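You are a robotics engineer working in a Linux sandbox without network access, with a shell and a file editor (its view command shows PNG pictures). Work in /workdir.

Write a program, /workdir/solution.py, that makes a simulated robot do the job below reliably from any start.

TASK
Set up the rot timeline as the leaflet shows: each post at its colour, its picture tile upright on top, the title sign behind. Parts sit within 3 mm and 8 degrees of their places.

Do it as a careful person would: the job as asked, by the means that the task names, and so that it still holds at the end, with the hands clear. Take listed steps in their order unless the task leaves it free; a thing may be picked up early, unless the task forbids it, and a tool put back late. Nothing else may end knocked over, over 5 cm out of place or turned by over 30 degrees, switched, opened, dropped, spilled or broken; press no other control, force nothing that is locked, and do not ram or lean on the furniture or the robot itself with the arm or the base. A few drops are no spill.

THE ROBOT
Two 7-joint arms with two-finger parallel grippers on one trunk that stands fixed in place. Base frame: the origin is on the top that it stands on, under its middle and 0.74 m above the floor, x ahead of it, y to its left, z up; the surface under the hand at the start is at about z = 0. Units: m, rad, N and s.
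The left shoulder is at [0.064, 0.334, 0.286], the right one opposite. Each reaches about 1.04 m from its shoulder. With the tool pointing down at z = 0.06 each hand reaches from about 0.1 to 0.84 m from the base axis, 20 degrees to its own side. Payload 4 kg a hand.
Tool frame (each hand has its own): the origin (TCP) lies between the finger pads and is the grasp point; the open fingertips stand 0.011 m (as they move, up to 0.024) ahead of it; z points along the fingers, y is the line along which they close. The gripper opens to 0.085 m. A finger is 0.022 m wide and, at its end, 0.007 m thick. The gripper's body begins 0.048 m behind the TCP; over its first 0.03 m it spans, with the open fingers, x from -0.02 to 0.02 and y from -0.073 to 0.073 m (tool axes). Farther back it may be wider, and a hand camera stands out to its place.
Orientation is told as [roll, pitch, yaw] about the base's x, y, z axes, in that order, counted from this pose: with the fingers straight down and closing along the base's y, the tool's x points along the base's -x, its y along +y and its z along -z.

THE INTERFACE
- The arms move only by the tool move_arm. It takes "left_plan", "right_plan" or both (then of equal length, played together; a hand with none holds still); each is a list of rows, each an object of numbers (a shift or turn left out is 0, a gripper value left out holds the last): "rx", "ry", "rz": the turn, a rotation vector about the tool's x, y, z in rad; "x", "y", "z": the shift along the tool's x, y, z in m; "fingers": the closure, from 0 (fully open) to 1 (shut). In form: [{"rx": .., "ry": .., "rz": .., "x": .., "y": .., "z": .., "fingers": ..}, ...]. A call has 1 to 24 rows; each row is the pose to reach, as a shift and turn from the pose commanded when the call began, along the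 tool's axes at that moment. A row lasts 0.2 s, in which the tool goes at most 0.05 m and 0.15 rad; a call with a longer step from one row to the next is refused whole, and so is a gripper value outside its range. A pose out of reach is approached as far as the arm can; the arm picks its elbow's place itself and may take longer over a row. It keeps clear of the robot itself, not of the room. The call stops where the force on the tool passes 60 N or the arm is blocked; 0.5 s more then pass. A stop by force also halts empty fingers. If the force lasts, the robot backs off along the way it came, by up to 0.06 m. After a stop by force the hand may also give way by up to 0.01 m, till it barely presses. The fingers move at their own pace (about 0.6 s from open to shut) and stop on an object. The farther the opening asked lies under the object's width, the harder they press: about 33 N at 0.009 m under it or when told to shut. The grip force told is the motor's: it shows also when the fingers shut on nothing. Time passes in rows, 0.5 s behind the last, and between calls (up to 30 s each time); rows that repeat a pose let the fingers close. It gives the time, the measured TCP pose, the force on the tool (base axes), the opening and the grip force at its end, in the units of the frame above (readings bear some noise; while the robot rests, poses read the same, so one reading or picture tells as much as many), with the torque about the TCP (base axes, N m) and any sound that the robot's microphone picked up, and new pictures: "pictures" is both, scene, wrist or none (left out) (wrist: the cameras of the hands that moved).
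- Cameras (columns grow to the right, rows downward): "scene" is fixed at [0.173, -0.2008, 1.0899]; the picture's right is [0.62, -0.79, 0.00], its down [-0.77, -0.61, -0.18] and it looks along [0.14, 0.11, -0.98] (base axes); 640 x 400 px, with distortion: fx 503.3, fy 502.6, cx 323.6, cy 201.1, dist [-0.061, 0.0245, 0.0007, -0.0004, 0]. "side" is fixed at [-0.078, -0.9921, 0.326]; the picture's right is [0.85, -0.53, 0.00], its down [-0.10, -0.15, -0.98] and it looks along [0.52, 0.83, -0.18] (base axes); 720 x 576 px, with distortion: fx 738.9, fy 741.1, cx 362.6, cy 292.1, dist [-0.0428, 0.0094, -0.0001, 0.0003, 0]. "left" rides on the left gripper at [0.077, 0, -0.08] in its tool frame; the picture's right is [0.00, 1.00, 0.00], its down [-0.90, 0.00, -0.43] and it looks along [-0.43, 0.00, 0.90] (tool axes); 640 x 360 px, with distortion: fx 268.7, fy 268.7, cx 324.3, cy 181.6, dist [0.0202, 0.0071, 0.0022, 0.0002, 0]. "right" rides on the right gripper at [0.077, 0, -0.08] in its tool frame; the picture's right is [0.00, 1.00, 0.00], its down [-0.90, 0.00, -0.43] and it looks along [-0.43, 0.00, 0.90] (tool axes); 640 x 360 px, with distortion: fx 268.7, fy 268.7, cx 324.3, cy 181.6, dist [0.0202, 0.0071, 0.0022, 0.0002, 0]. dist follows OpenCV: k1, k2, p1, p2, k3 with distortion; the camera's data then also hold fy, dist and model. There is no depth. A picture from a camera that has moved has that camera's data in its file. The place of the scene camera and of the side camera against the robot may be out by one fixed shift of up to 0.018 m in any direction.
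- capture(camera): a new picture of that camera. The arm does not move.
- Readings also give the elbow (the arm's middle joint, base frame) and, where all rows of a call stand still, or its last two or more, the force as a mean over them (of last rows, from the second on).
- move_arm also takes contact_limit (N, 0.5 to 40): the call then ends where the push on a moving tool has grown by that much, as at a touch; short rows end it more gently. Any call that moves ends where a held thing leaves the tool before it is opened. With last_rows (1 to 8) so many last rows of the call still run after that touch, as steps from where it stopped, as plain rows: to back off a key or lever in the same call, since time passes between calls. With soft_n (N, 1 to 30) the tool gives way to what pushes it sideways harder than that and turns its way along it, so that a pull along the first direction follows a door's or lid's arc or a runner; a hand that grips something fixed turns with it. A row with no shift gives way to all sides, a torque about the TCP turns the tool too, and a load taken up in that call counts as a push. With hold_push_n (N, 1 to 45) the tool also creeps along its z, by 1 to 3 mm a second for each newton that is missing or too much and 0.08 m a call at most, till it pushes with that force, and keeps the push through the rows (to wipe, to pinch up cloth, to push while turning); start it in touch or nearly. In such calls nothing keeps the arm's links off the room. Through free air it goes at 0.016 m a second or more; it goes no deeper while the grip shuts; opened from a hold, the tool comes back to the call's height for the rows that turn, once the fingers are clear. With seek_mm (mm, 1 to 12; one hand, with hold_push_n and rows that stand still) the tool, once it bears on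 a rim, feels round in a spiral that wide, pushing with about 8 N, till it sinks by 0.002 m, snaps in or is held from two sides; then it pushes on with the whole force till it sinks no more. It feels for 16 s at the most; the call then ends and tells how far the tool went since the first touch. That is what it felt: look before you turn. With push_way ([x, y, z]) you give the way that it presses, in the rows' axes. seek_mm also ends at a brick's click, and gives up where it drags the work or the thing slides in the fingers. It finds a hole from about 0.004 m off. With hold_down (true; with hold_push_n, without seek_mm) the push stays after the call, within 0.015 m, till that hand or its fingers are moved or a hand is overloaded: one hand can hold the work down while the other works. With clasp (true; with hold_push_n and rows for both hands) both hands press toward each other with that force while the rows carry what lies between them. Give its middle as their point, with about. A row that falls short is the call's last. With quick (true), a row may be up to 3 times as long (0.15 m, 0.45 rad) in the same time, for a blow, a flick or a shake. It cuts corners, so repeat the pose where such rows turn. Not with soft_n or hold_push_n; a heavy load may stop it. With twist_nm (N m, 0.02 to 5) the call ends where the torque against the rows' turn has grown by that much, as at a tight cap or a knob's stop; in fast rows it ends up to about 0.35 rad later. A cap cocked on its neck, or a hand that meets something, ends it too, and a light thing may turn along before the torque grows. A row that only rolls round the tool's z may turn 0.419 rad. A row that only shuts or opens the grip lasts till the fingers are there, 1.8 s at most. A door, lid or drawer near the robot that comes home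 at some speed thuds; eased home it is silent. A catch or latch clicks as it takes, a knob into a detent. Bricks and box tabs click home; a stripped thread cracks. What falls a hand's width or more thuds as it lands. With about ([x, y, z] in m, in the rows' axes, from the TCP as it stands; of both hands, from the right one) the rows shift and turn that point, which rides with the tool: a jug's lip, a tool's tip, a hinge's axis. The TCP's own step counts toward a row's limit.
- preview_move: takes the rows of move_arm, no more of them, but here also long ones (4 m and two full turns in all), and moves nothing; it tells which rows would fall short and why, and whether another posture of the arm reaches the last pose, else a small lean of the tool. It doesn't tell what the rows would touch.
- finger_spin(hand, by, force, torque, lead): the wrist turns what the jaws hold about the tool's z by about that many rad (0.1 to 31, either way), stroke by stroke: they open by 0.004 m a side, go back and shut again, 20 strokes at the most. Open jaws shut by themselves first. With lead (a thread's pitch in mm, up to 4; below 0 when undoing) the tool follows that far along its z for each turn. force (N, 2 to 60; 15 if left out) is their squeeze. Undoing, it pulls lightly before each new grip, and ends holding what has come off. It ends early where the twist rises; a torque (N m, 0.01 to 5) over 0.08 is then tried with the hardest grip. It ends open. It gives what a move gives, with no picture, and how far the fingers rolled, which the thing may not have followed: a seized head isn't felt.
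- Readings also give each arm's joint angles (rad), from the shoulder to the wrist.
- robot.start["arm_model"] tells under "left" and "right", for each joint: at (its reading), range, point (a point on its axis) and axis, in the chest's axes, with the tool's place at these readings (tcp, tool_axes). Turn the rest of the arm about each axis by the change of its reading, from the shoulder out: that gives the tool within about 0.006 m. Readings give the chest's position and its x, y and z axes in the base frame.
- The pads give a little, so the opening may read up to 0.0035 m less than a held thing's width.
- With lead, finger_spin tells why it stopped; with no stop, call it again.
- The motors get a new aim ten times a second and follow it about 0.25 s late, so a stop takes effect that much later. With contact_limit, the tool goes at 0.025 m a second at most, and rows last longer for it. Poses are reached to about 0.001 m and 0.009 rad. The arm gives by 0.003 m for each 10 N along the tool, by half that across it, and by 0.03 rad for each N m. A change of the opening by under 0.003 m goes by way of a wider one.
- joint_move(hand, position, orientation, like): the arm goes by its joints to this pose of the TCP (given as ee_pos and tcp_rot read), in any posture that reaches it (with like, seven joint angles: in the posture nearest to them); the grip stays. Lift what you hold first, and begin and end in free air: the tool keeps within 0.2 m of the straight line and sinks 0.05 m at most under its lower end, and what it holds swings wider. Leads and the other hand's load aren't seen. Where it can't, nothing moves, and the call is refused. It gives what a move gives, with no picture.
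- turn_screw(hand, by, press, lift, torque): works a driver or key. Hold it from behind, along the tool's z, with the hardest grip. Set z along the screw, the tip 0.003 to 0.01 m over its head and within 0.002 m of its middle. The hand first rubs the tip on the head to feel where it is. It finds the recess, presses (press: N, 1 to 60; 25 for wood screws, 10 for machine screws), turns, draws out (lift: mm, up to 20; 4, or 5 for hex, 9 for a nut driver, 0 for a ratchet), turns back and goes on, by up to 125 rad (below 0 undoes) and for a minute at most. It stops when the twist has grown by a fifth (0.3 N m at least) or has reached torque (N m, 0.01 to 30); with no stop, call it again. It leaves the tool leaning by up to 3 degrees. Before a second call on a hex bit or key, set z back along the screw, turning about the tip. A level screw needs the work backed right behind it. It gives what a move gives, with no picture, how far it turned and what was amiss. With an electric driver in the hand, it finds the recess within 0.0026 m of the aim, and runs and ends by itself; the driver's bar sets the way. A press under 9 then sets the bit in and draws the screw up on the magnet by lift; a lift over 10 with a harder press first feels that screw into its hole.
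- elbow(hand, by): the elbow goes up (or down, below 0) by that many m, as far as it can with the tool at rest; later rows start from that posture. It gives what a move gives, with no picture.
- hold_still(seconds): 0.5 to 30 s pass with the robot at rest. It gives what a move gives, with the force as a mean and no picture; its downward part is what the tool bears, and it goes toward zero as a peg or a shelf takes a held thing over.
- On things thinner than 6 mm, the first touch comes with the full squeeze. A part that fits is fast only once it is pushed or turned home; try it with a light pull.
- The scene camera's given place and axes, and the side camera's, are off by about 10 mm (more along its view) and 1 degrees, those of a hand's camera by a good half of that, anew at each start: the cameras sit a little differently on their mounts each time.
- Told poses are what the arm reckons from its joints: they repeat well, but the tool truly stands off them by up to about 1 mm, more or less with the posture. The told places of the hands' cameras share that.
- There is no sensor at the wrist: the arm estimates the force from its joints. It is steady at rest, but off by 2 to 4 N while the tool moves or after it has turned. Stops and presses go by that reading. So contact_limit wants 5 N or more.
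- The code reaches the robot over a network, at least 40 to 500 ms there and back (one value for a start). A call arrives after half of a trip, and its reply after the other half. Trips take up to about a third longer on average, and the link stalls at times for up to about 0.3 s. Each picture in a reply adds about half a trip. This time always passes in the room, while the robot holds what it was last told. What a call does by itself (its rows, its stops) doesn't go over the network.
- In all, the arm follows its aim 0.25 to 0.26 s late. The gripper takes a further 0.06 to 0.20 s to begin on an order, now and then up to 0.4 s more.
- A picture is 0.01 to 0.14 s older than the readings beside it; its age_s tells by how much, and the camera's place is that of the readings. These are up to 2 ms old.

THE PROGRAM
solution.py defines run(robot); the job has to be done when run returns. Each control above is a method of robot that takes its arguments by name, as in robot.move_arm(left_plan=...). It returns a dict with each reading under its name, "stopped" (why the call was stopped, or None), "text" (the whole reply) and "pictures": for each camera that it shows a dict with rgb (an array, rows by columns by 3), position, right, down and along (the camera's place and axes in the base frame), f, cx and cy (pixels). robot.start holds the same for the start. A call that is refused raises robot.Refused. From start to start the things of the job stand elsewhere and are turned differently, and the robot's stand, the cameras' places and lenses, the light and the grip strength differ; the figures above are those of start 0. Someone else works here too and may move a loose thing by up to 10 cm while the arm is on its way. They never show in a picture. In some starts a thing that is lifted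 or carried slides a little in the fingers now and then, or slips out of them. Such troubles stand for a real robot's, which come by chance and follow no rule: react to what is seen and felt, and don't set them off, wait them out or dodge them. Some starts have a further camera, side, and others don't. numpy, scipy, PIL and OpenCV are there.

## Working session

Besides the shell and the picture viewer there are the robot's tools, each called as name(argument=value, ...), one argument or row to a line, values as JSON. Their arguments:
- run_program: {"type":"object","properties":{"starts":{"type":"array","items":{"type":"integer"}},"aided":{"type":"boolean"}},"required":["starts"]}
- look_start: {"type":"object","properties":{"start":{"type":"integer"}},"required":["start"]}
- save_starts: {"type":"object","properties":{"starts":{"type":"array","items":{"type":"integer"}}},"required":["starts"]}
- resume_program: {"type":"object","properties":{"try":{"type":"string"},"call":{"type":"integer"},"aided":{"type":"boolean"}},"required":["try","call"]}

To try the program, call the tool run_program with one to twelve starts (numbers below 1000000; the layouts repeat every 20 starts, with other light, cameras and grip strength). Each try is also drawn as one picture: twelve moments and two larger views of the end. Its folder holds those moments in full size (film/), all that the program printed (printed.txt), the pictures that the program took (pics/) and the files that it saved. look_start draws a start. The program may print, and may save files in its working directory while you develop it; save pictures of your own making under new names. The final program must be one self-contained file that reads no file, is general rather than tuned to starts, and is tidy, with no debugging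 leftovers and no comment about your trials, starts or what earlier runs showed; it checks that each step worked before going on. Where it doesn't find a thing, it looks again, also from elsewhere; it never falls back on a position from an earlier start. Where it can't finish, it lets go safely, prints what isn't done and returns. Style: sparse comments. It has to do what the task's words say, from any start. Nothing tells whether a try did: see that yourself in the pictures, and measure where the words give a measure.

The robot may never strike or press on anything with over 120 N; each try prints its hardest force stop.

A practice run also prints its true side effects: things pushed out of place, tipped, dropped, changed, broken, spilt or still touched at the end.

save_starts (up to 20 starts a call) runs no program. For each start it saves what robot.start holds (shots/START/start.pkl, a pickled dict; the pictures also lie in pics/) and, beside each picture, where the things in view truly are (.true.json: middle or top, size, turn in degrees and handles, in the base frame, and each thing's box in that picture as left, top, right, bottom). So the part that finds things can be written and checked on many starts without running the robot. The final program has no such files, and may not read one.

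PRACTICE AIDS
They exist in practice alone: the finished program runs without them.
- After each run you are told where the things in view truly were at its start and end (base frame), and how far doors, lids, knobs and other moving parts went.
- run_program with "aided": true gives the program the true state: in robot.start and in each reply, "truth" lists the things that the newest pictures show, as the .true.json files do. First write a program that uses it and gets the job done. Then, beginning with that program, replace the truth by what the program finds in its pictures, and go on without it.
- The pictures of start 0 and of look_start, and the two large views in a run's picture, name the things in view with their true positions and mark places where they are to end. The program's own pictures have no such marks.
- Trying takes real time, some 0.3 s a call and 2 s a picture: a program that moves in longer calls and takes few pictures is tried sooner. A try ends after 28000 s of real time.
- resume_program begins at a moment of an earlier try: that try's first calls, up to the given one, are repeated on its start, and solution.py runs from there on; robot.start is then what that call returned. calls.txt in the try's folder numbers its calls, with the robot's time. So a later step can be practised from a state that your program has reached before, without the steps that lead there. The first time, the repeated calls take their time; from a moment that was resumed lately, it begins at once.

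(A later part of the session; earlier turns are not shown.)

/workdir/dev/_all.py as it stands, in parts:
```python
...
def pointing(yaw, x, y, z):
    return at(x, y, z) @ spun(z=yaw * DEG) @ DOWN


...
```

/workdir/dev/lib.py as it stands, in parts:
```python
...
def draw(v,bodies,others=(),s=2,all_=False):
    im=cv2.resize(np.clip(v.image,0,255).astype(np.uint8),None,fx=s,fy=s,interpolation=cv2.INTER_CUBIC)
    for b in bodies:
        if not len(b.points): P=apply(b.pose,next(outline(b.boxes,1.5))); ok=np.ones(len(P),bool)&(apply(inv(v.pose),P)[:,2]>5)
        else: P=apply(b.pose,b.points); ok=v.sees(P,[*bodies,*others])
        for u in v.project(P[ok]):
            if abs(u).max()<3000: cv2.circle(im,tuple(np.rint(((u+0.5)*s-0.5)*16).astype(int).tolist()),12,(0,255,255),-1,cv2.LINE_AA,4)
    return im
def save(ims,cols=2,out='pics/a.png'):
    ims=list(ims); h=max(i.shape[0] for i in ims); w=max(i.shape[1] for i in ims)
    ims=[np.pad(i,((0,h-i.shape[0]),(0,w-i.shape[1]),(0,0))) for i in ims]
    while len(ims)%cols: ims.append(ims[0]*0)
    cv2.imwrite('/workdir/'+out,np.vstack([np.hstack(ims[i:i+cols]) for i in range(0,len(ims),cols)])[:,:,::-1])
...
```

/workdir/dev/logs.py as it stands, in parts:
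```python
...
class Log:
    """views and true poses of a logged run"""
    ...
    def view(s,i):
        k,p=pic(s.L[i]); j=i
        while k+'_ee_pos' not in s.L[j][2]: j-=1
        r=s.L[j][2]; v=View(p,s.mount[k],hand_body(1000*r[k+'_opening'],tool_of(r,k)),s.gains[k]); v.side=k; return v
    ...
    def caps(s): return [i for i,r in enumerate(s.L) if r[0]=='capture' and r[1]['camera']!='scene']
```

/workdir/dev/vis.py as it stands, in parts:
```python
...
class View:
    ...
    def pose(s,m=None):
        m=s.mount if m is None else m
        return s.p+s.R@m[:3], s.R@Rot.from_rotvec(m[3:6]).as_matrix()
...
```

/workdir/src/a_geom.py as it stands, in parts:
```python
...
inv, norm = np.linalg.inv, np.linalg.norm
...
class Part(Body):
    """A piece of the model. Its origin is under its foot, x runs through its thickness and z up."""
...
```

```bash
cd /workdir && grep -n -B12 -A3 "no clear way" runs/014_start24/debug.txt | cut -c1-170 | head -90
```

```text
700-[431 670]       go r [ 387.  -173.3   57.3] err [ 1.2 -0.2  0.1] [ 0.  2. -1.]  q [ 0.6  0.5  0.2  2.1 -0.2  0.5  1.3] w 10.8
701-[432 671]       open r 0 -> 2.8
702-[433 672]       go r [ 387.7 -173.    81.4] err [ 0.3 -0.1  0.1] [0. 0. 0.]  q [ 0.6  0.5  0.2  2.1 -0.2  0.6  1.2] w 2.8
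703-[433 672] == lay_down right 
704-[434 676]       go r [425.4   4.   81.5] err [-0.8 -0.3 -1. ] [1. 1. 1.]  q [ 0.8  1.2 -0.   0.7  0.1  1.9  1.7] w 2.8
705-[435 677]       go r [425.4   4.   58.1] err [0.8 0.1 0.7] [1. 1. 1.]  q [ 0.8  1.3 -0.   0.7  0.1  1.9  1.7] w 2.8
706-[436 679]       go r [426.2   4.1  35.1] err [-0.1 -0.1 11.4] [-0.  0. -0.] touch q [ 0.8  1.3 -0.   0.7  0.1  1.9  1.7] w 2.8
707-[437 680]       open r 6.2 -> 6.4
708-[439 683]       open r 33 -> 33.6
709-[440 686]       go r [442.6  23.6  76.9] err [-0.7 -0.3 -0.2] [ 0. -0.  0.]  q [ 0.8  1.3  0.1  0.4 -0.   2.1  1.7] w 33.6
710-[440 686] == find orange tile 
711-[440 686] == follow_kit 
712:[440 686] TROUBLE no clear way for the right hand
713-[441 688]       go r [462.6  47.9 115. ] err [-21.2 -25.3 -37.9] [ 0. -0.  0.]  q [ 0.8  1.3  0.1  0.4 -0.   2.1  1.7] w 33.6
714-[441 688] == find orange tile 
715-[441 688] == follow_kit 
716:[441 688] TROUBLE no clear way for the right hand
717-[442 690]       go r [462.1  47.2 115.4] err [-19.2 -22.9 -34.8] [  2. -11.   0.]  q [0.8 1.3 0.1 0.4 0.  2.  1.7] w 33.6
718-[442 690] == find orange tile 
719-[442 690] == follow_kit 
720:[442 690] TROUBLE no clear way for the right hand
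721-[443 691]       go r [463.1  48.8 119.2] err [-19.4 -22.9 -35.4] [ 8. -4.  0.]  q [0.8 1.3 0.  0.4 0.1 2.  1.7] w 33.6
722-[443 691] == find orange tile 
723-[443 691] == follow_kit 
724:[443 691] TROUBLE no clear way for the right hand
725-[444 693]       go r [463.8  50.1 122.7] err [-18.2 -23.3 -35.4] [ 7. -4.  0.]  q [0.8 1.3 0.  0.4 0.1 2.1 1.7] w 33.6
726-[444 693] == find orange tile 
727-[444 693] == follow_kit 
728:[444 693] TROUBLE no clear way for the right hand
729-[445 695]       go r [465.5  50.7 126.4] err [-18.8 -21.9 -35.6] [ 8. -5.  0.]  q [0.8 1.3 0.  0.4 0.1 2.1 1.7] w 33.6
730-[445 695] == find orange tile 
731-[445 695] == follow_kit 
732:[445 695] TROUBLE no clear way for the right hand
733-[446 696]       go r [466.4  52.5 130.2] err [-18.1 -21.9 -36.1] [  1. -11.   0.]  q [0.8 1.3 0.  0.4 0.1 2.1 1.7] w 33.6
734-[446 696] == find orange tile 
735-[446 696] == follow_kit 
736:[446 696] TROUBLE no clear way for the right hand
737-[446 696] set_up -> None
738-[446 696] == set_up red tile 
739-[447 698]       go r [467.5  54.2 133.7] err [-18.2 -22.5 -36.4] [ 8. -4.  0.]  q [0.8 1.3 0.  0.4 0.1 2.1 1.7] w 33.6
```

```bash
cd /workdir && f=runs/014_start18/debug.txt; n=$(grep -n "== set_up blue post" $f | head -1 | cut -d: -f1); sed -n "$n,+330p" $f | grep -vE "^\[[0-9 ]+\]       (go|open)" | cut -c1-170 | head -80; sed -n "$n,+60p" $f | cut -c1-170
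```

```text
[205 342] == set_up blue post 
[205 342] == sight blue post 
[208 347]    align blue post q 0.93 [-0.22  0.76  0.49] [ 0.38  0.07 -0.06] true d=[ 1.   -1.49 -0.49] yaw -90.0 tilt 0
[208 347]    rate [0.67]
[208 347] sight -> True
[208 347] sits False [125.7  435.45  -4.51]
[208 347] == pick blue post 
[208 347] grip left place [414.08 236.08 131.49] [-0.    0.01 -1.  ] (14, 30)
[214 358] == insert left blue post
[219 366]    align blue post q 0.47 [-1.19  0.11 -2.33] [-0.05 -0.27 -0.07] true d=[  0.23   9.45 -10.66] yaw -90.0 tilt 13
[219 366]    align base q 0.67 [ 0.03  0.31 -0.04] [-0.    0.   -0.04] 
[221 369] sunk -11.1
[228 382] sunk 0.0
[232 387] sunk -0.1
[236 393] sunk -0.0
[240 399] sunk 0.1
[244 404] sunk -0.1
[248 410] sunk 0.0
[252 415] sunk 0.1
[256 421] sunk -0.1
[260 426] sunk -0.3
[264 432] sunk 0.1
[268 438] sunk 0.1
[272 444] sunk -0.0
[276 450] sunk -0.1
[280 455] sunk 0.0
[284 461] sunk -0.0
[285 462] == follow_kit 
[286 462]    spot 0.45 [345.99 -73.19]
[289 466]    align blue post q 0.60 [0.52 0.05 0.51] [-0.07 -0.01  0.01] true d=[ 0.25  9.11 -1.29] yaw -90.0 tilt 13
[289 466]    align base q 0.65 [ 0.06  0.06 -0.  ] [-0.    0.   -0.06] 
[293 472] sunk -0.4
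[300 485] sunk -0.0
[304 490] sunk -0.1
[308 496] sunk -0.2
[312 501] sunk -0.3
[316 507] sunk -0.2
[320 512] sunk -0.1
[324 518] sunk -0.5
[328 523] sunk -0.2
[332 529] sunk -0.1
[336 534] sunk -0.0
[340 540] sunk -0.2
[344 546] sunk -0.1
[348 551] sunk -0.2
[352 557] sunk 0.1
[356 562] sunk -0.1
[357 564] == follow_kit 
[358 564]    spot 0.44 [345.99 -73.19]
[358 564] TROUBLE the blue post does not go in
[358 564] == put_back left 
[359 566] == lay_down left 
[367 580] == find blue post 
[367 580] == follow_kit 
[369 586]        elbow left
[371 588]    spot 0.76 [345.99 -73.19]
[374 597]        elbow left
[382 609]    guess 0.57 [394. -69.  17.] up [-0.81  0.59 -0.01] n [ 0.01 -0.01 -1.  ]
[382 609]    guess 0.45 [394. -69.  19.] up [-0.81  0.58  0.02] n [-0.58 -0.81 -0.02]
[382 609]    guess 0.41 [391. -67.  21.] up [ 0.76 -0.58  0.28] n [0.57 0.81 0.11]
[382 609]    guess 0.39 [404. -77.  20.] up [ 0.81 -0.59  0.02] n [0.58 0.81 0.12]
[382 609]    guess 0.36 [413. -83.  64.] up [ 0.15 -0.1  -0.98] n [0.58 0.81 0.01]
[382 609]    guess 0.31 [329. -60.  44.] up [ 0.79  0.35 -0.5 ] n [-0.32 -0.45 -0.83]
[382 609]    guess 0.28 [410. -81.  61.] up [-0.46  0.31  0.83] n [0.57 0.82 0.01]
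[382 609]    guess 0.23 [399. -74.  72.] up [ 0.06 -0.06  1.  ] n [ 0.29 -0.95 -0.08]
[382 609] == examine blue post  
[393 639]    guess 0.62 [394. -69.  18.] up [-0.81  0.59 -0.01] n [ 0.01 -0.01 -1.  ]
[393 639]    guess 0.62 [394. -69.  17.] up [-0.81  0.59 -0.01] n [ 0.03  0.02 -1.  ]
[393 639]    guess 0.62 [394. -69.  18.] up [-0.81  0.59 -0.01] n [ 0.02  0.02 -1.  ]
[393 639]    guess 0.51 [394. -69.  18.] up [-0.81  0.59  0.02] n [-0.59 -0.81 -0.09]
[393 639]    guess 0.44 [391. -69.  23.] up [ 0.74 -0.62  0.26] n [0.58 0.79 0.21]
[393 639]    guess 0.4 [404. -77.  17.] up [ 0.81 -0.58  0.01] n [-0.07 -0.09  0.99]
[393 639]    guess 0.39 [394. -69.  16.] up [ 0.8  -0.59  0.06] n [ 0.11  0.05 -0.99]
[393 639]    guess 0.39 [394. -69.  16.] up [ 0.81 -0.59  0.04] n [ 0.11  0.09 -0.99]
[393 639]    align blue post q 0.91 [ 2.76  0.11 -0.71] [-0.06 -0.59 -0.07] true d=[ 0.82 -1.38 -0.25] yaw 54.0 tilt 90
[393 639]    align blue post q 0.91 [ 0.01 -0.   -0.  ] [ 0.   -0.01 -0.01] true d=[ 0.82 -1.38 -0.24] yaw 54.0 tilt 90
[393 639]    align blue post q 0.91 [ 2.16  0.23 -0.62] [ 0.06 -0.26  2.07] true d=[ 0.82 -1.38 -0.25] yaw 54.0 tilt 90
[393 639]    align blue post q 0.91 [ 0.01  0.   -0.  ] [-0.   -0.01  0.04] true d=[ 0.82 -1.38 -0.24] yaw 54.0 tilt 90
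[393 639]    align blue post q 0.91 [ 2.43 -0.09 -0.61] [-0.26 -0.25  1.55] true d=[ 0.82 -1.38 -0.25] yaw 54.0 tilt 90
[393 639]    align blue post q 0.91 [ 0.01  0.   -0.  ] [-0.   -0.01  0.03] true d=[ 0.82 -1.38 -0.24] yaw 54.0 tilt 90
[205 342] == set_up blue post 
[205 342] == sight blue post 
[206 344]       go l [288.7 -92.3 174. ] err [0.  0.  0.3] [2. 2. 0.]  q [ 1.1  0.5  0.1  1.6 -0.   1.   0.5] w 26.0
[207 347]       go l [414.1 285.6 174. ] err [-0.3  0.   0.3] [-2. -5.  2.]  q [ 0.3  0.3  0.2  2.  -0.1  0.9  1.5] w 26.0
[208 347]    align blue post q 0.93 [-0.22  0.76  0.49] [ 0.38  0.07 -0.06] true d=[ 1.   -1.49 -0.49] yaw -90.0 tilt 0
[208 347]    rate [0.67]
[208 347] sight -> True
[208 347] sits False [125.7  435.45  -4.51]
[208 347] == pick blue post 
[208 347] grip left place [414.08 236.08 131.49] [-0.    0.01 -1.  ] (14, 30)
[209 350]       open l 30 -> 29.9
[210 351]       go l [414.1 235.8 174.3] err [ 0.4 -0.  -0.5] [3. 3. 3.]  q [ 0.4  0.3  0.2  2.  -0.1  0.9  1.4] w 29.9
[211 354]       go l [414.1 236.1 134.5] err [0.  0.  0.1] [0. 2. 3.]  q [ 0.4  0.4  0.2  2.  -0.1  0.7  1.4] w 29.9
[212 355]       go l [414.1 236.1 131.5] err [-0.3 -0.2 -0.1] [ 0. -6. -6.]  q [ 0.4  0.4  0.2  2.  -0.1  0.7  1.4] w 29.9
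[213 356]       open l 0 -> 14.0
[214 358]       go l [413.8 235.9 155.7] err [-0.1  0.1  0.1] [ 0. -0.  0.]  q [ 0.4  0.3  0.2  2.  -0.1  0.8  1.4] w 14.0
[214 358] == insert left blue post
[215 359]       go l [374.1 236.  155.8] err [-0.2  0.1  0.3] [-2.  3. -2.]  q [ 0.4  0.3  0.2  2.1 -0.1  0.8  1.4] w 14.0
[216 363]       go l [ 399.4 -199.4  155.8] err [ 1.4 -0.2 -0.5] [-0.  5. -1.]  q [ 1.   0.9  0.1  1.  -0.1  1.3  0.6] w 14.0
[217 364]       go l [ 399.4 -199.4  176.1] err [1.  0.3 0.8] [-2. -4.  8.]  q [ 1.   0.9  0.1  0.9 -0.1  1.3  0.6] w 14.0
[218 366]       go l [ 289.2 -199.4  176.1] err [ 0.4  0.4 -0.9] [ 5. -1. -4.]  q [ 1.2  0.7  0.1  1.2 -0.1  1.2  0.5] w 14.0
[219 366]    align blue post q 0.47 [-1.19  0.11 -2.33] [-0.05 -0.27 -0.07] true d=[  0.23   9.45 -10.66] yaw -90.0 tilt 13
[219 366]    align base q 0.67 [ 0.03  0.31 -0.04] [-0.    0.   -0.04] 
[220 368]       go l [ 290.6 -199.2  167.4] err [ 0.2  0.  -0.1] [-5.  2.  4.]  q [ 1.2  0.7  0.1  1.2 -0.1  1.2  0.5] w 14.0
[221 369]       go l [ 290.6 -199.2  160.4] err [-0.1 -0.2  3.1] [ 1.  2. -1.] touch q [ 1.2  0.8  0.1  1.2 -0.1  1.2  0.5] w 14.0
[221 369] sunk -11.1
[222 370]       go l [ 290.5 -199.4  183.5] err [-0.4  0.2  0.3] [ 0. -2. -0.]  q [ 1.2  0.7  0.1  1.2 -0.1  1.2  0.5] w 14.0
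[223 371]       go l [ 282.1 -199.2  183.8] err [-0.8 -0.7  0.3] [-0. -0. -2.]  q [ 1.2  0.7  0.1  1.2 -0.1  1.2  0.5] w 14.0
[224 376]       go l [ 281.3 -199.9  160.1] err [0.6 0.  3.5] [0. 0. 2.] touch q [ 1.2  0.7  0.1  1.2 -0.1  1.2  0.5] w 14.0
[225 377]       go l [ 281.9 -199.9  175.6] err [0.1 0.7 0. ] [-0.  0. -0.]  q [ 1.2  0.7  0.1  1.2 -0.1  1.2  0.5] w 14.0
[226 378]       go l [ 290.6 -199.2  171.6] err [ 0.3 -0.4 -0.5] [ 1.  2. -1.]  q [ 1.2  0.7  0.1  1.2 -0.1  1.2  0.5] w 14.0
[227 379]       go l [ 290.6 -199.2  167.6] err [ 0.  -0.3 -0. ] [ 1.  0. -1.]  q [ 1.2  0.7  0.1  1.2 -0.1  1.2  0.5] w 14.0
[228 382]       go l [ 290.6 -199.2  145.6] err [-0.3 -0.3 18. ] [ 1.  0. -1.] touch q [ 1.2  0.8  0.1  1.2 -0.1  1.2  0.5] w 14.0
[228 382] sunk 0.0
[229 383]       go l [ 290.3 -199.5  175.6] err [-0.3  1.1 -0.3] [-0.  0. -0.]  q [ 1.2  0.7  0.1  1.2 -0.1  1.2  0.5] w 14.0
[230 384]       go l [ 290.6 -198.4  171.6] err [ 0.4 -0.4  0.5] [ 1.  2. -1.]  q [ 1.2  0.7  0.1  1.2 -0.1  1.2  0.5] w 14.0
[231 385]       go l [ 290.6 -198.4  167.6] err [-0.7 -0.5 -0.5] [ 1. -9. -1.]  q [ 1.2  0.7  0.1  1.2 -0.1  1.2  0.5] w 14.0
[232 387]       go l [ 290.6 -198.4  145.6] err [-0.5 -0.5 18.1] [ 2. -9. -1.] touch q [ 1.2  0.7  0.1  1.2 -0.1  1.2  0.5] w 14.0
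[232 387] sunk -0.1
[233 388]       go l [ 290.1 -198.9  175.7] err [-0.3  0.5 -0.4] [-3. -0. -0.]  q [ 1.2  0.7  0.1  1.2 -0.1  1.2  0.5] w 14.0
[234 389]       go l [ 290.6 -200.   171.6] err [ 0.6 -0.1  0.1] [ 1.  0. -2.]  q [ 1.2  0.7  0.1  1.2 -0.1  1.2  0.5] w 14.0
[235 391]       go l [ 290.6 -200.   167.6] err [-0.7  0.1 -0.2] [ 1.  0. -2.]  q [ 1.2  0.7  0.1  1.2 -0.1  1.2  0.5] w 14.0
[236 393]       go l [ 290.6 -200.   145.6] err [-0.5 -0.3 18. ] [ 2.  0. -2.] touch q [ 1.2  0.8  0.1  1.2 -0.1  1.2  0.5] w 14.0
[236 393] sunk -0.0
[237 394]       go l [ 290.1 -200.3  175.6] err [-0.6  0.6 -0.6] [-1. -0. -0.]  q [ 1.2  0.7  0.1  1.2 -0.1  1.2  0.5] w 14.0
[238 395]       go l [ 291.4 -199.2  171.6] err [ 1.2  0.  -0.1] [-1.  0.  7.]  q [ 1.2  0.7  0.1  1.2 -0.1  1.2  0.5] w 14.0
[239 396]       go l [ 291.4 -199.2  167.6] err [ 0.1 -0.6  0.3] [-1.  0. -3.]  q [ 1.2  0.7  0.1  1.2 -0.1  1.2  0.5] w 14.0
[240 399]       go l [ 291.4 -199.2  145.6] err [-0.7 -0.8 17.9] [ 1.  0. -3.] touch q [ 1.2  0.8  0.1  1.2 -0.1  1.2  0.5] w 14.0
[240 399] sunk 0.1
[241 400]       go l [ 290.7 -200.   175.5] err [-0.5  0.4 -0.3] [ 0. -0.  0.]  q [ 1.2  0.7  0.1  1.2 -0.1  1.2  0.5] w 14.0
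[242 401]       go l [ 289.8 -199.2  171.6] err [ 0.6 -0.6  0.4] [-1.  0. -3.]  q [ 1.2  0.7  0.1  1.2 -0.1  1.2  0.5] w 14.0
[243 402]       go l [ 289.8 -199.2  167.6] err [-0.6  0.5 -0.5] [-1.  0. -3.]  q [ 1.2  0.7  0.1  1.2 -0.1  1.2  0.5] w 14.0
[244 404]       go l [ 289.8 -199.2  145.6] err [ 0.  -0.3 18.1] [ 2.  2. -3.] touch q [ 1.2  0.8  0.1  1.2 -0.1  1.2  0.5] w 14.0
[244 404] sunk -0.1
[245 405]       go l [ 289.8 -199.5  175.7] err [-0.5  1.2 -0. ] [-0. -0. -0.]  q [ 1.2  0.7  0.1  1.2 -0.1  1.2  0.5] w 14.0
[246 406]       go l [ 291.4 -198.4  171.6] err [ 0.3 -0.5 -0.6] [-6.  2.  6.]  q [ 1.2  0.7  0.1  1.2 -0.1  1.2  0.5] w 14.0
[247 407]       go l [ 291.4 -198.4  167.6] err [0.1 0.1 0.2] [ 3. -5. -3.]  q [ 1.2  0.7  0.1  1.2 -0.1  1.2  0.5] w 14.0
[248 410]       go l [ 291.4 -198.4  145.6] err [-0.2  0.  18. ] [ 4. -5. -3.] touch q [ 1.2  0.8  0.1  1.2 -0.1  1.2  0.5] w 14.0
[248 410] sunk 0.0
[249 411]       go l [ 291.2 -198.4  175.6] err [ 0.2  0.1 -0.6] [-1. -0.  0.]  q [ 1.2  0.7  0.1  1.2 -0.1  1.2  0.5] w 14.0
[250 412]       go l [ 289.8 -200.   171.6] err [1.1 0.5 0.1] [ 2.  4. -1.]  q [ 1.2  0.7  0.1  1.2 -0.1  1.2  0.5] w 14.0
```

```bash
cd /workdir && f=runs/014_start51/debug.txt; grep -E "TROUBLE|== (set_up|pick|hand_over|lay_down|find|insert|put_back)|grip |examine ->|joint_move" $f | cut -c1-150
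```

```text
[4 7]        joint_move right
[12 35]        joint_move left
[45 92] == set_up green post 
[48 95] == pick green post 
[48 95] grip left place [284.47 186.35  62.45] [-0.04  0.   -1.  ] (14, 30)
[55 106] == insert left green post
[59 111] TROUBLE the green post slipped out
[60 113] == find green post 
[88 169] examine -> True
[88 169] == pick green post 
[88 169] TROUBLE no grip on the green post is free
[88 169] == set_up yellow post 
[92 187] == pick yellow post 
[92 187] grip left place [284.62 126.6   76.07] [-0.01  0.01 -1.  ] (14, 30)
[99 198] == insert left yellow post
[116 220] == set_up orange post 
[119 224] == pick orange post 
[119 224] grip left place [284.38 246.31  89.71] [-0.01  0.   -1.  ] (14, 30)
[125 234] == insert left orange post
[141 256] == set_up red post 
[144 259] == pick red post 
[144 259] grip left place [364.48 126.45 104.8 ] [-0.01  0.   -1.  ] (14, 30)
[151 270] == insert left red post
[167 292] == set_up purple post 
[170 297] == pick purple post 
[170 297] grip left place [364.43 246.31 118.74] [-0.01 -0.   -1.  ] (14, 30)
[176 307] == insert left purple post
[192 330] == set_up blue post 
[195 334] == pick blue post 
[195 334] grip left place [364.26 186.58 132.23] [-0.  0. -1.] (14, 30)
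[201 344] == insert left blue post
[217 367] == set_up yellow post 
[220 371] == set_up orange post 
[223 374] == set_up red post 
[226 376] == set_up purple post 
[229 379] == set_up blue post 
[232 382] == set_up green post 
[232 382] == find green post 
[255 430] examine -> True
[255 430] == pick green post 
[255 430] grip left lay [329.12 154.28  54.78] [ 0.   -0.16 -0.99] (14, 30)
[262 456] == lay_down left 
[269 469] == find green post 
[277 488]        joint_move left
[301 540] examine -> True
[301 540] == pick green post 
[301 540] grip left pass [ 355.93 -100.34   35.69] [ 0.  0. -1.] (14, 30)
[308 562] == hand_over left 
[331 608]        joint_move left
[331 608] == put_back right 
[336 613]        joint_move left
[336 613] == put_back right 
[341 618]        joint_move left
[344 635] == lay_down right 
[351 648] == find green post 
[374 696] examine -> True
[374 696] == pick green post 
[374 696] grip right pass [ 366.65 -113.     34.7 ] [ 0.  0. -1.] (14, 22)
[381 720] == hand_over right 
[398 753] == insert left green post
[413 776] == set_up green post 
[414 776] == set_up yellow post 
[417 780] == set_up orange post 
[420 783] == set_up red post 
[423 786] == set_up purple post 
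[426 788] == set_up blue post 
[429 791] == set_up green tile 
[436 805]        joint_move left
[442 816] == pick green tile 
[442 816] grip right place [ 365.42 -404.18   54.84] [ 0.  0. -1.] (3, 19)
[450 827] == insert right green tile
[469 852] == set_up yellow tile 
[472 857] == pick yellow tile 
[472 857] grip right place [ 286.77 -343.89   54.92] [-0.04 -0.   -1.  ] (3, 19)
[479 868] == insert right yellow tile
[498 892] == set_up orange tile 
[502 899] == pick orange tile 
[502 899] grip right place [ 365.4  -463.66   54.81] [-0. -0. -1.] (3, 19)
[510 911] == insert right orange tile
[512 915] TROUBLE the orange tile slipped out
[513 916] == find orange tile 
[540 961] examine -> True
[540 961] == pick orange tile 
[540 961] grip right lay [ 343.96 -335.27   45.7 ] [-0. -0. -1.] (40, 48)
[546 980] TROUBLE the hand met something on its way to the orange tile
[547 981] == find orange tile 
[574 1022] examine -> True
[574 1022] == pick orange tile 
[574 1022] grip right lay [ 341.33 -335.24   45.53] [-0. -0. -1.] (40, 56)
[583 1049] TROUBLE the orange tile slipped out
[584 1050] == find orange tile 
[613 1099] examine -> True
[613 1099] == pick orange tile 
[613 1099] grip right lay [ 351.59 -344.16   47.92] [ 0. -0. -1.] (40, 48)
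[621 1120] TROUBLE the grip on the orange tile is not right
[622 1121] == find orange tile 
[651 1165] examine -> True
[651 1165] == pick orange tile 
[651 1165] TROUBLE no grip on the orange tile is free
[651 1165] == set_up red tile 
[655 1176] == pick red tile 
[655 1176] grip right place [ 284.8  -404.05   54.89] [-0.  0. -1.] (3, 19)
[662 1186] == insert right red tile
[665 1190] TROUBLE the red tile slipped out
[666 1191] == find red tile 
[694 1232] examine -> True
[694 1232] == pick red tile 
[694 1232] grip right pass [ 354.78 -383.29   48.85] [-0.    0.12 -0.99] (40, 48)
[702 1253] == hand_over right 
[718 1283] == insert left red tile
[733 1304] == set_up purple tile 
[742 1321] == find purple tile 
[771 1365] examine -> True
[771 1365] == pick purple tile 
[771 1365] grip right pass [ 342.53 -344.36   48.08] [ 0. -0. -1.] (40, 48)
[779 1386] == hand_over right 
[781 1391] TROUBLE the purple tile slipped out
[782 1393] == find purple tile 
[808 1434] examine -> True
[808 1434] == pick purple tile 
[808 1434] grip right pass [ 351.68 -246.32   31.  ] [-0. -0. -1.] (40, 48)
[816 1455] == hand_over right 
[833 1487] == insert left purple tile
[850 1511] == set_up blue tile 
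[857 1525]        joint_move left
[863 1534] == pick blue tile 
[863 1534] grip right place [ 284.73 -463.98   54.27] [-0.01 -0.   -1.  ] (3, 19)
[870 1546] == insert right blue tile
[888 1569] == set_up orange post 
[891 1573] == set_up green tile 
[894 1576] == set_up yellow tile 
[897 1579] == set_up red tile 
[900 1582] == set_up purple tile 
[903 1585] == set_up blue tile 
[906 1587] == set_up orange tile 
[906 1587] == find orange tile 
[933 1630] examine -> True
[933 1630] == pick orange tile 
[933 1630] grip right lay [ 330.81 -333.85   45.48] [-0. -0. -1.] (40, 48)
[941 1651] == lay_down right 
[948 1663] == find orange tile 
[973 1706] examine -> True
[973 1706] == pick orange tile 
[973 1706] grip right pass [ 364.71 -107.3    31.34] [-0. -0. -1.] (40, 48)
[982 1728] == hand_over right 
[984 1735] TROUBLE the orange tile slipped out
[985 1736] == find orange tile 
[1010 1781] examine -> True
[1010 1781] == pick orange tile 
[1010 1781] grip right pass [ 369.36 -103.35   31.68] [-0. -0. -1.] (40, 48)
[1018 1802] == hand_over right 
[1035 1838] == insert left orange tile
[1054 1864] == set_up green tile 
[1057 1867] == set_up yellow tile 
[1060 1870] == set_up orange tile 
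[1063 1872] == set_up red tile 
[1066 1875] == set_up purple tile 
[1069 1878] == set_up blue tile 
[1072 1881] == set_up title sign 
[1080 1896] == pick title sign 
[1080 1896] grip right place [ 436.68 -404.29  121.27] [-0.  0. -1.] (3, 19)
[1087 1908] == insert right title sign
```

```bash
cd /workdir/dev && cat > t13.py <<'EOF'
from logs import *
G=Log('014_start18'); ims=[]
for i in (219,[j for j in G.caps() if j<205 and j>170][1]):
    v=G.view(i); p=Part('post',5 if i==219 else 4); p.pose=v.hand.pose@inv(pointing(90,0,0,p.tall+2))
    ims.append(draw(v,[p])[200:720,340:940])
save(ims)
EOF
python3 t13.py
```

```text
(no output)
```

View /workdir/pics/a.png

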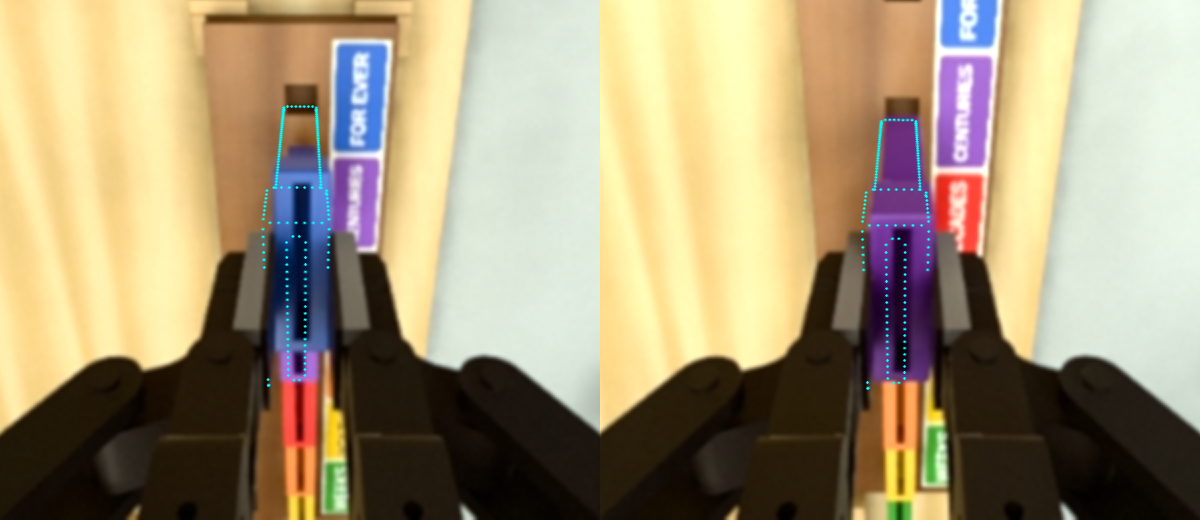

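```bash
cd /workdir && f=runs/014_start51/debug.txt; awk -F'[][ ]' '$2>=300 && $2<=352' $f | grep -v guess | cut -c1-160; awk -F'[][ ]' '$2>=540 && $2<=547 || $2>=574 && $2<=584|| $2>=613 && $2<=622' $f | grep -vE "guess|likeness" | awk '!/align/ || !s[$1]++' | cut -c1-160
```

```text
[300 540]       go l [ 326.4 -196.6  118.5] err [ 0.3 -1.2 -0.5] [ 7. -4.  3.]  q [ 1.1  0.8 -0.   1.2  0.   1.1 -1.1] w 10.1
[301 540]    align green post q 0.77 [ 2.75 -0.07 -0.62] [ 0.16  0.3  -0.48] true d=[ 1.05 -2.19 -1.22] yaw 35.0 tilt 90
[301 540]    align green post q 0.77 [ 0.01 -0.    0.  ] [ 0.   -0.    0.01] true d=[ 1.05 -2.18 -1.21] yaw 35.0 tilt 90
[301 540]    align green post q 0.77 [ 2.7  -0.1  -0.63] [0.44 1.8  3.8 ] true d=[ 1.05 -2.18 -1.22] yaw 35.0 tilt 90
[301 540]    align green post q 0.77 [0.01 0.   0.  ] [0.   0.02 0.03] true d=[ 1.05 -2.18 -1.21] yaw 35.0 tilt 90
[301 540]    align green post q 0.77 [ 2.68 -0.2  -0.78] [-0.28  0.16  1.78] true d=[ 1.05 -2.19 -1.22] yaw 35.0 tilt 90
[301 540]    align green post q 0.77 [0.01 0.   0.  ] [-0.    0.    0.02] true d=[ 1.05 -2.18 -1.21] yaw 35.0 tilt 90
[301 540]    align green post q 0.25 [ 2.14  0.21 -0.92] [ 2.51 -5.25 -6.5 ] true d=[-0.32  7.04 -0.23] yaw 35.0 tilt 90
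[301 540]    align green post q 0.23 [-0.11  0.01 -0.1 ] [-0.17 -1.37 -1.61] true d=[-0.27  7.14 -0.32] yaw 35.0 tilt 90
[301 540]    align green post q 0.29 [ 3.92 -2.88 -0.99] [ 2.97 -2.6   2.84] true d=[-7.29 -0.15  0.96] yaw 35.0 tilt 90
[301 540]    align green post q 0.29 [ 0.46 -0.05  0.  ] [-0.03 -1.22  0.3 ] true d=[-7.29 -0.24  1.4 ] yaw 35.0 tilt 90
[301 540]    align green post q 0.29 [ 4.85 -3.6  -0.75] [ 1.41  1.18 -9.32] true d=[-6.99  0.05  2.12] yaw 35.0 tilt 90
[301 540]    align green post q 0.31 [ 0.4  -0.23 -0.08] [-0.16 -0.66 -0.41] true d=[-7.01 -0.16  2.54] yaw 35.0 tilt 90
[301 540] examine -> True
[301 540] sits False [ 125.27 -144.46  -23.57]
[301 540] == pick green post 
[301 540] grip left pass [ 355.93 -100.34   35.69] [ 0.  0. -1.] (14, 30)
[302 552]       open l 30 -> 30.1
[303 554]       go l [ 355.9 -100.3  118. ] err [ 0.3  0.5 -0.4] [-0.  0. -5.]  q [ 0.8  0.7 -0.3  1.5  0.2  1.  -0.2] w 30.1
[304 555]       go l [ 355.9 -100.3   75.7] err [ 0.1 -0.1  0.3] [-0.  0. -1.]  q [ 0.8  0.8 -0.3  1.5  0.2  0.9 -0.2] w 30.1
[305 558]       go l [ 355.9 -100.3   38.7] err [-0.1  0.1  0. ] [-0.  0.  8.]  q [ 0.8  0.8 -0.2  1.6  0.3  0.8 -0.2] w 30.1
[306 559]       go l [ 355.9 -100.3   35.7] err [-0.1  0.4 -0.6] [-0.  0. -3.]  q [ 0.8  0.8 -0.2  1.6  0.3  0.8 -0.2] w 30.1
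[307 560]       open l 0 -> 14.0
[308 562]       go l [ 355.8 -100.2   59.4] err [ 0.2 -0.6  0.3] [0. 0. 0.]  q [ 0.8  0.8 -0.3  1.5  0.3  0.8 -0.2] w 14.0
[308 562] == hand_over left 
[309 563]       go l [ 356.  -100.8  106.6] err [-0.4  0.8 -0.2] [0. 0. 0.]  q [ 0.8  0.7 -0.3  1.5  0.2  0.9 -0.2] w 14.0
[310 566]       go l [369.3 -67.1 106.6] err [ 0.3 -0.2  0.1] [-4.  1. -1.]  q [-0.1  0.9 -0.9  2.1  0.4 -0.1  0.7] w 14.0
[310 566]        elbow left
[312 572]       open r 30 -> 30.4
[313 576]       go r [ 369.7 -151.8  220.5] err [-0.3  1.2  0.2] [0. 4. 2.]  q [-0.8  0.4 -0.8  2.2 -0.7  0.8  0.5] w 30.4
[314 577]       go r [ 369.7 -151.8  163.9] err [-0.  0. -0.] [ 5. -3. -1.]  q [-0.7  0.6 -0.8  2.2 -0.7  0.6  0.6] w 30.4
[314 577]        elbow right
[316 580]       open l 0 -> 14.0
[317 584]       go r [ 369.6 -112.3  124.2] err [-0.5  0.2  0.1] [ 3. -3. -3.]  q [-0.3  0.6 -0.4  2.3 -1.2  0.6  1.1] w 30.4
[318 585]       go r [ 369.6 -109.5  121.4] err [0.2 0.2 0.4] [0. 4. 3.]  q [-0.3  0.6 -0.4  2.3 -1.2  0.6  1.1] w 30.4
[319 586]       open r 0 -> 14.0
[320 588]       open l 17.2 -> 16.8
[322 590]       open l 28 -> 28.0
[323 592]       go l [369.7 -39.1 134.5] err [ 0.2  0.  -0.1] [ 0. -1.  3.]  q [ 0.3  0.6 -0.2  2.2  1.6 -0.6 -0.6] w 28.0
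[324 593]       go l [369.8 -24.9 148.5] err [-0.1 -0.2  0. ] [-0.  1. -1.]  q [ 0.2  0.5 -0.2  2.2  1.7 -0.6 -0.6] w 28.0
[325 594]       go l [369.7 -25.1 220. ] err [-0.3  0.4  0.5] [ 0. -1.  1.]  q [ 0.3  0.3 -0.2  2.1  1.9 -0.7 -1. ] w 28.0
[326 600]       go l [290. 570. 220.] err [ 2.5 -1.   1.3] [ 4.  3. -6.]  q [-0.4  0.2  0.5  2.   3.1 -1.  -0.7] w 28.0
[327 601]       go l [290. 570. 220.] err [-0.4  0.8  0.1] [ 0. -5.  3.]  q [-0.4  0.2  0.5  2.   3.  -1.  -0.6] w 28.0
[328 602]       go l [289.6 570.8 245. ] err [-0.4 -0.5 -0.5] [2. 0. 0.]  q [-0.4  0.1  0.5  2.   3.1 -1.1 -0.7] w 28.0
[329 603]       go l [289.2 570.3 244.5] err [0.8 0.  0.5] [-2. -0. -0.]  q [-0.4  0.1  0.5  1.9  3.1 -1.1 -0.7] w 28.0
[330 606]       go l [310. 330. 245.] err [-0.4 -0.7  0.1] [ 5.  0. -0.]  q [ 1.5  0.5  2.1  2.2  2.7 -1.3 -0.8] w 28.0
[330 606]        elbow left
[331 608]        joint_move left
[331 608] == put_back right 
[332 609]       go r [ 370.1 -109.8  135.9] err [-0.4  0.5  0.2] [-0. -0.  0.]  q [-0.3  0.6 -0.4  2.3 -1.1  0.7  1. ] w 14.0
[333 610]       go l [309.8 330.2 245. ] err [-0.2 -0.1  0. ] [ 0. -2.  0.]  q [ 1.9  0.2  2.1  2.2  2.9 -1.1 -1.2] w 28.0
[334 611]       go l [309.6 330.1 245. ] err [0. 0. 0.] [-0.  0. -0.]  q [ 1.9  0.2  2.1  2.2  2.9 -1.1 -1.2] w 28.0
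[335 612]       go l [310. 330. 245.] err [-0.3  0.2 -0.1] [-0.  2. -0.]  q [ 1.8  0.2  2.1  2.2  2.9 -1.1 -1.2] w 28.0
[335 612]        elbow left
[336 613]        joint_move left
[336 613] == put_back right 
[337 615]       go r [ 369.7 -109.3  151.1] err [0.2 0.  0.8] [-0. -0. -2.]  q [-0.3  0.5 -0.3  2.3 -1.1  0.7  0.9] w 14.0
[338 616]       go l [309.8 330.  245. ] err [-0.2  0.1  0. ] [ 0. -2.  0.]  q [ 2.   0.2  2.2  2.2  3.  -1.1 -1.3] w 28.0
[339 616]       go l [309.6 330.1 245. ] err [0. 0. 0.] [-0.  0. -0.]  q [ 2.   0.2  2.2  2.2  3.  -1.1 -1.3] w 28.0
[340 617]       go l [310. 330. 245.] err [ 0.6 -0.1  0.1] [-0.  0. -0.]  q [ 2.   0.2  2.2  2.2  3.  -1.1 -1.3] w 28.0
[340 617]        elbow left
[341 618]        joint_move left
[343 634]       go l [290. 570. 245.] err [ 0.  -0.5 -0.7] [-4.  0. -2.]  q [-0.3  0.1  0.6  1.9 -0.1  1.1  2.5] w 28.0
[344 635]       go l [290. 570. 220.] err [-0.7  0.6 -0.6] [-0.  7.  0.]  q [-0.3  0.2  0.6  2.  -0.1  1.   2.5] w 28.0
[344 635] == lay_down right 
[345 638]       go r [364.8 -91.1 151.9] err [-0.   0.4  0. ] [2. 2. 3.]  q [ 1.3  0.8  0.5  1.5  0.1  1.4 -0.8] w 14.0
[346 640]       go r [364.8 -91.1  62.6] err [ 0.1 -1.4 -1. ] [-5. -2.  2.]  q [ 1.2  1.   0.5  1.6  0.1  1.2 -0.9] w 14.0
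[347 642]       go r [364.9 -92.5  39.5] err [0.4 1.  8.9] [-0.  0.  0.] touch q [ 1.2  1.   0.5  1.6  0.1  1.2 -0.9] w 14.0
[348 644]       open r 17.2 -> 17.1
[350 646]       open r 44 -> 44.1
[351 648]       go r [365.1 -65.5  78.9] err [-0.6 -0.7  0.7] [-1. -0.  1.]  q [ 1.3  1.   0.5  1.5  0.1  1.3 -0.9] w 44.1
[351 648] == find green post 
[351 648] == follow_kit 
[352 650]       go r [364.5 -66.2 220. ] err [ 0.1 -0.3 -0.3] [2. 0. 0.]  q [ 1.3  0.8  0.5  1.4  0.1  1.6 -0.8] w 44.1
[540 961]    align orange tile q 0.81 [-0.64 -0.03  0.06] [-0.09  2.1   1.37] true d=[ 0.13 -0.73 -0.3 ] yaw -90.0 tilt 90
[540 961] examine -> True
[540 961] sits False [ 102.73 -256.67  -75.12]
[540 961] == pick orange tile 
[540 961] grip right lay [ 343.96 -335.27   45.7 ] [-0. -0. -1.] (40, 48)
[541 969]       open r 48 -> 47.9
[542 972]       go r [ 344.  -335.3  109.2] err [-0.1  0.2 -0.3] [-5. -5.  1.]  q [ 0.4  0.3  0.5  2.3 -0.2  0.6  1.9] w 47.9
[543 973]       go r [ 344.  -335.3   85.7] err [ 0.2  0.2 -0.3] [ 3.  3. -3.]  q [ 0.3  0.4  0.4  2.3 -0.3  0.5  2. ] w 47.9
[544 975]       go r [ 344.  -335.3   55.7] err [ 1.9 -0.4 18.6] [  5. -11.   3.] touch q [ 0.3  0.4  0.4  2.4 -0.4  0.4  2. ] w 48.3
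[545 977]       go r [ 344.  -335.3   50.7] err [1.7 0.1 1.5] [-3. -2.  1.]  q [ 0.2  0.5  0.3  2.4 -0.4  0.3  2. ] w 53.2
[546 980]       go r [ 344.  -335.3   39.7] err [3.5 0.2 8.7] [-2. -5.  1.] touch q [ 0.2  0.5  0.3  2.4 -0.4  0.3  2. ] w 53.6
[546 980] TROUBLE the hand met something on its way to the orange tile
[547 981]       go r [ 347.2 -335.    98.4] err [-1.4 -0.3 -1.8] [-0.  5. -1.]  q [ 0.3  0.3  0.4  2.3 -0.3  0.5  1.9] w 48.6
[547 981] == find orange tile 
[547 981] == follow_kit 
[574 1022]    align orange tile q 0.76 [-0.83  0.42  0.27] [ 0.73  0.39 -1.87] true d=[-0.34 -0.75 -0.08] yaw -90.0 tilt 90
[574 1022] examine -> True
[574 1022] sits False [ 100.1  -256.64  -75.29]
[574 1022] == pick orange tile 
[574 1022] grip right lay [ 341.33 -335.24   45.53] [-0. -0. -1.] (40, 56)
[575 1029]       open r 56 -> 55.6
[576 1032]       go r [ 341.3 -335.2  109.8] err [-0.1 -0.3  0. ] [-7. -2. -5.]  q [ 0.9  0.6  1.4  2.3 -0.8  0.8 -0.6] w 55.6
[576 1032]        elbow right
[578 1035]       go r [ 341.3 -335.2   85.5] err [ 0.4  0.4 -0.1] [ 4.  2. -2.]  q [ 0.4  0.4  0.5  2.4 -0.4  0.5 -1.1] w 55.6
[579 1038]       go r [ 341.3 -335.2   55.5] err [-0.3 -0.6  0.2] [ 4.  2. -2.]  q [ 0.3  0.5  0.4  2.4 -0.6  0.4 -1. ] w 55.6
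[580 1039]       go r [ 341.3 -335.2   50.5] err [ 0.1 -0.2 -0. ] [-7. -5.  7.]  q [ 0.3  0.5  0.4  2.4 -0.6  0.3 -0.9] w 55.6
[581 1042]       go r [ 341.3 -335.2   39.5] err [ 0.1 -0.1  2.8] [-7. -4.  7.] touch q [ 0.3  0.5  0.4  2.4 -0.6  0.3 -0.9] w 56.0
[582 1047]       open r 0 -> 42.7
[583 1049] TROUBLE the orange tile slipped out
[584 1050]       go r [ 341.2 -334.7  115.9] err [-0.2 -0.5 -0.2] [-0.  0. -1.]  q [ 0.5  0.3  0.6  2.3 -0.3  0.6 -1.2] w 0.0
[584 1050] == find orange tile 
[584 1050] == follow_kit 
[613 1099]    align orange tile q 0.59 [ 0.93 -0.04 -0.11] [-0.73 -3.31 -2.23] true d=[-0.22 -1.3   0.1 ] yaw -90.0 tilt 90
[613 1099] examine -> True
[613 1099] sits False [ 110.32 -265.56  -72.76]
[613 1099] == pick orange tile 
[613 1099] grip right lay [ 351.59 -344.16   47.92] [ 0. -0. -1.] (40, 48)
[614 1106]       open r 48 -> 47.9
[615 1110]       go r [ 351.6 -344.2  108.5] err [-0.2  0.2 -0.1] [ 0.  2. -3.]  q [ 0.2  0.3  0.4  2.3 -0.2  0.6  1.8] w 47.9
[616 1110]       go r [ 351.6 -344.2   87.9] err [-0.4  0.2 -0. ] [2. 2. 4.]  q [ 0.2  0.4  0.3  2.3 -0.3  0.5  1.9] w 47.9
[617 1113]       go r [ 351.6 -344.2   57.9] err [ 0.9  0.6 -0. ] [-2. -5.  2.]  q [ 0.2  0.5  0.3  2.4 -0.3  0.4  1.9] w 47.9
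[618 1114]       go r [ 351.6 -344.2   52.9] err [ 0.2 -0.2 -0.3] [ 0.  3. -6.]  q [ 0.1  0.5  0.3  2.3 -0.3  0.4  1.9] w 47.9
[619 1117]       go r [ 351.6 -344.2   41.9] err [-0.6  0.3  4.2] [ 0.  5. -6.] touch q [ 0.1  0.5  0.2  2.4 -0.4  0.3  2. ] w 47.9
[620 1118]       open r 0 -> 2.8
[621 1120]       open r 56 -> 56.3
[621 1120] TROUBLE the grip on the orange tile is not right
[622 1121]       go r [ 352.5 -344.5   98.3] err [-1.3 -0.2 -1.5] [0. 0. 0.]  q [ 0.2  0.3  0.3  2.3 -0.2  0.5  1.8] w 56.3
[622 1121] == find orange tile 
[622 1121] == follow_kit 
```

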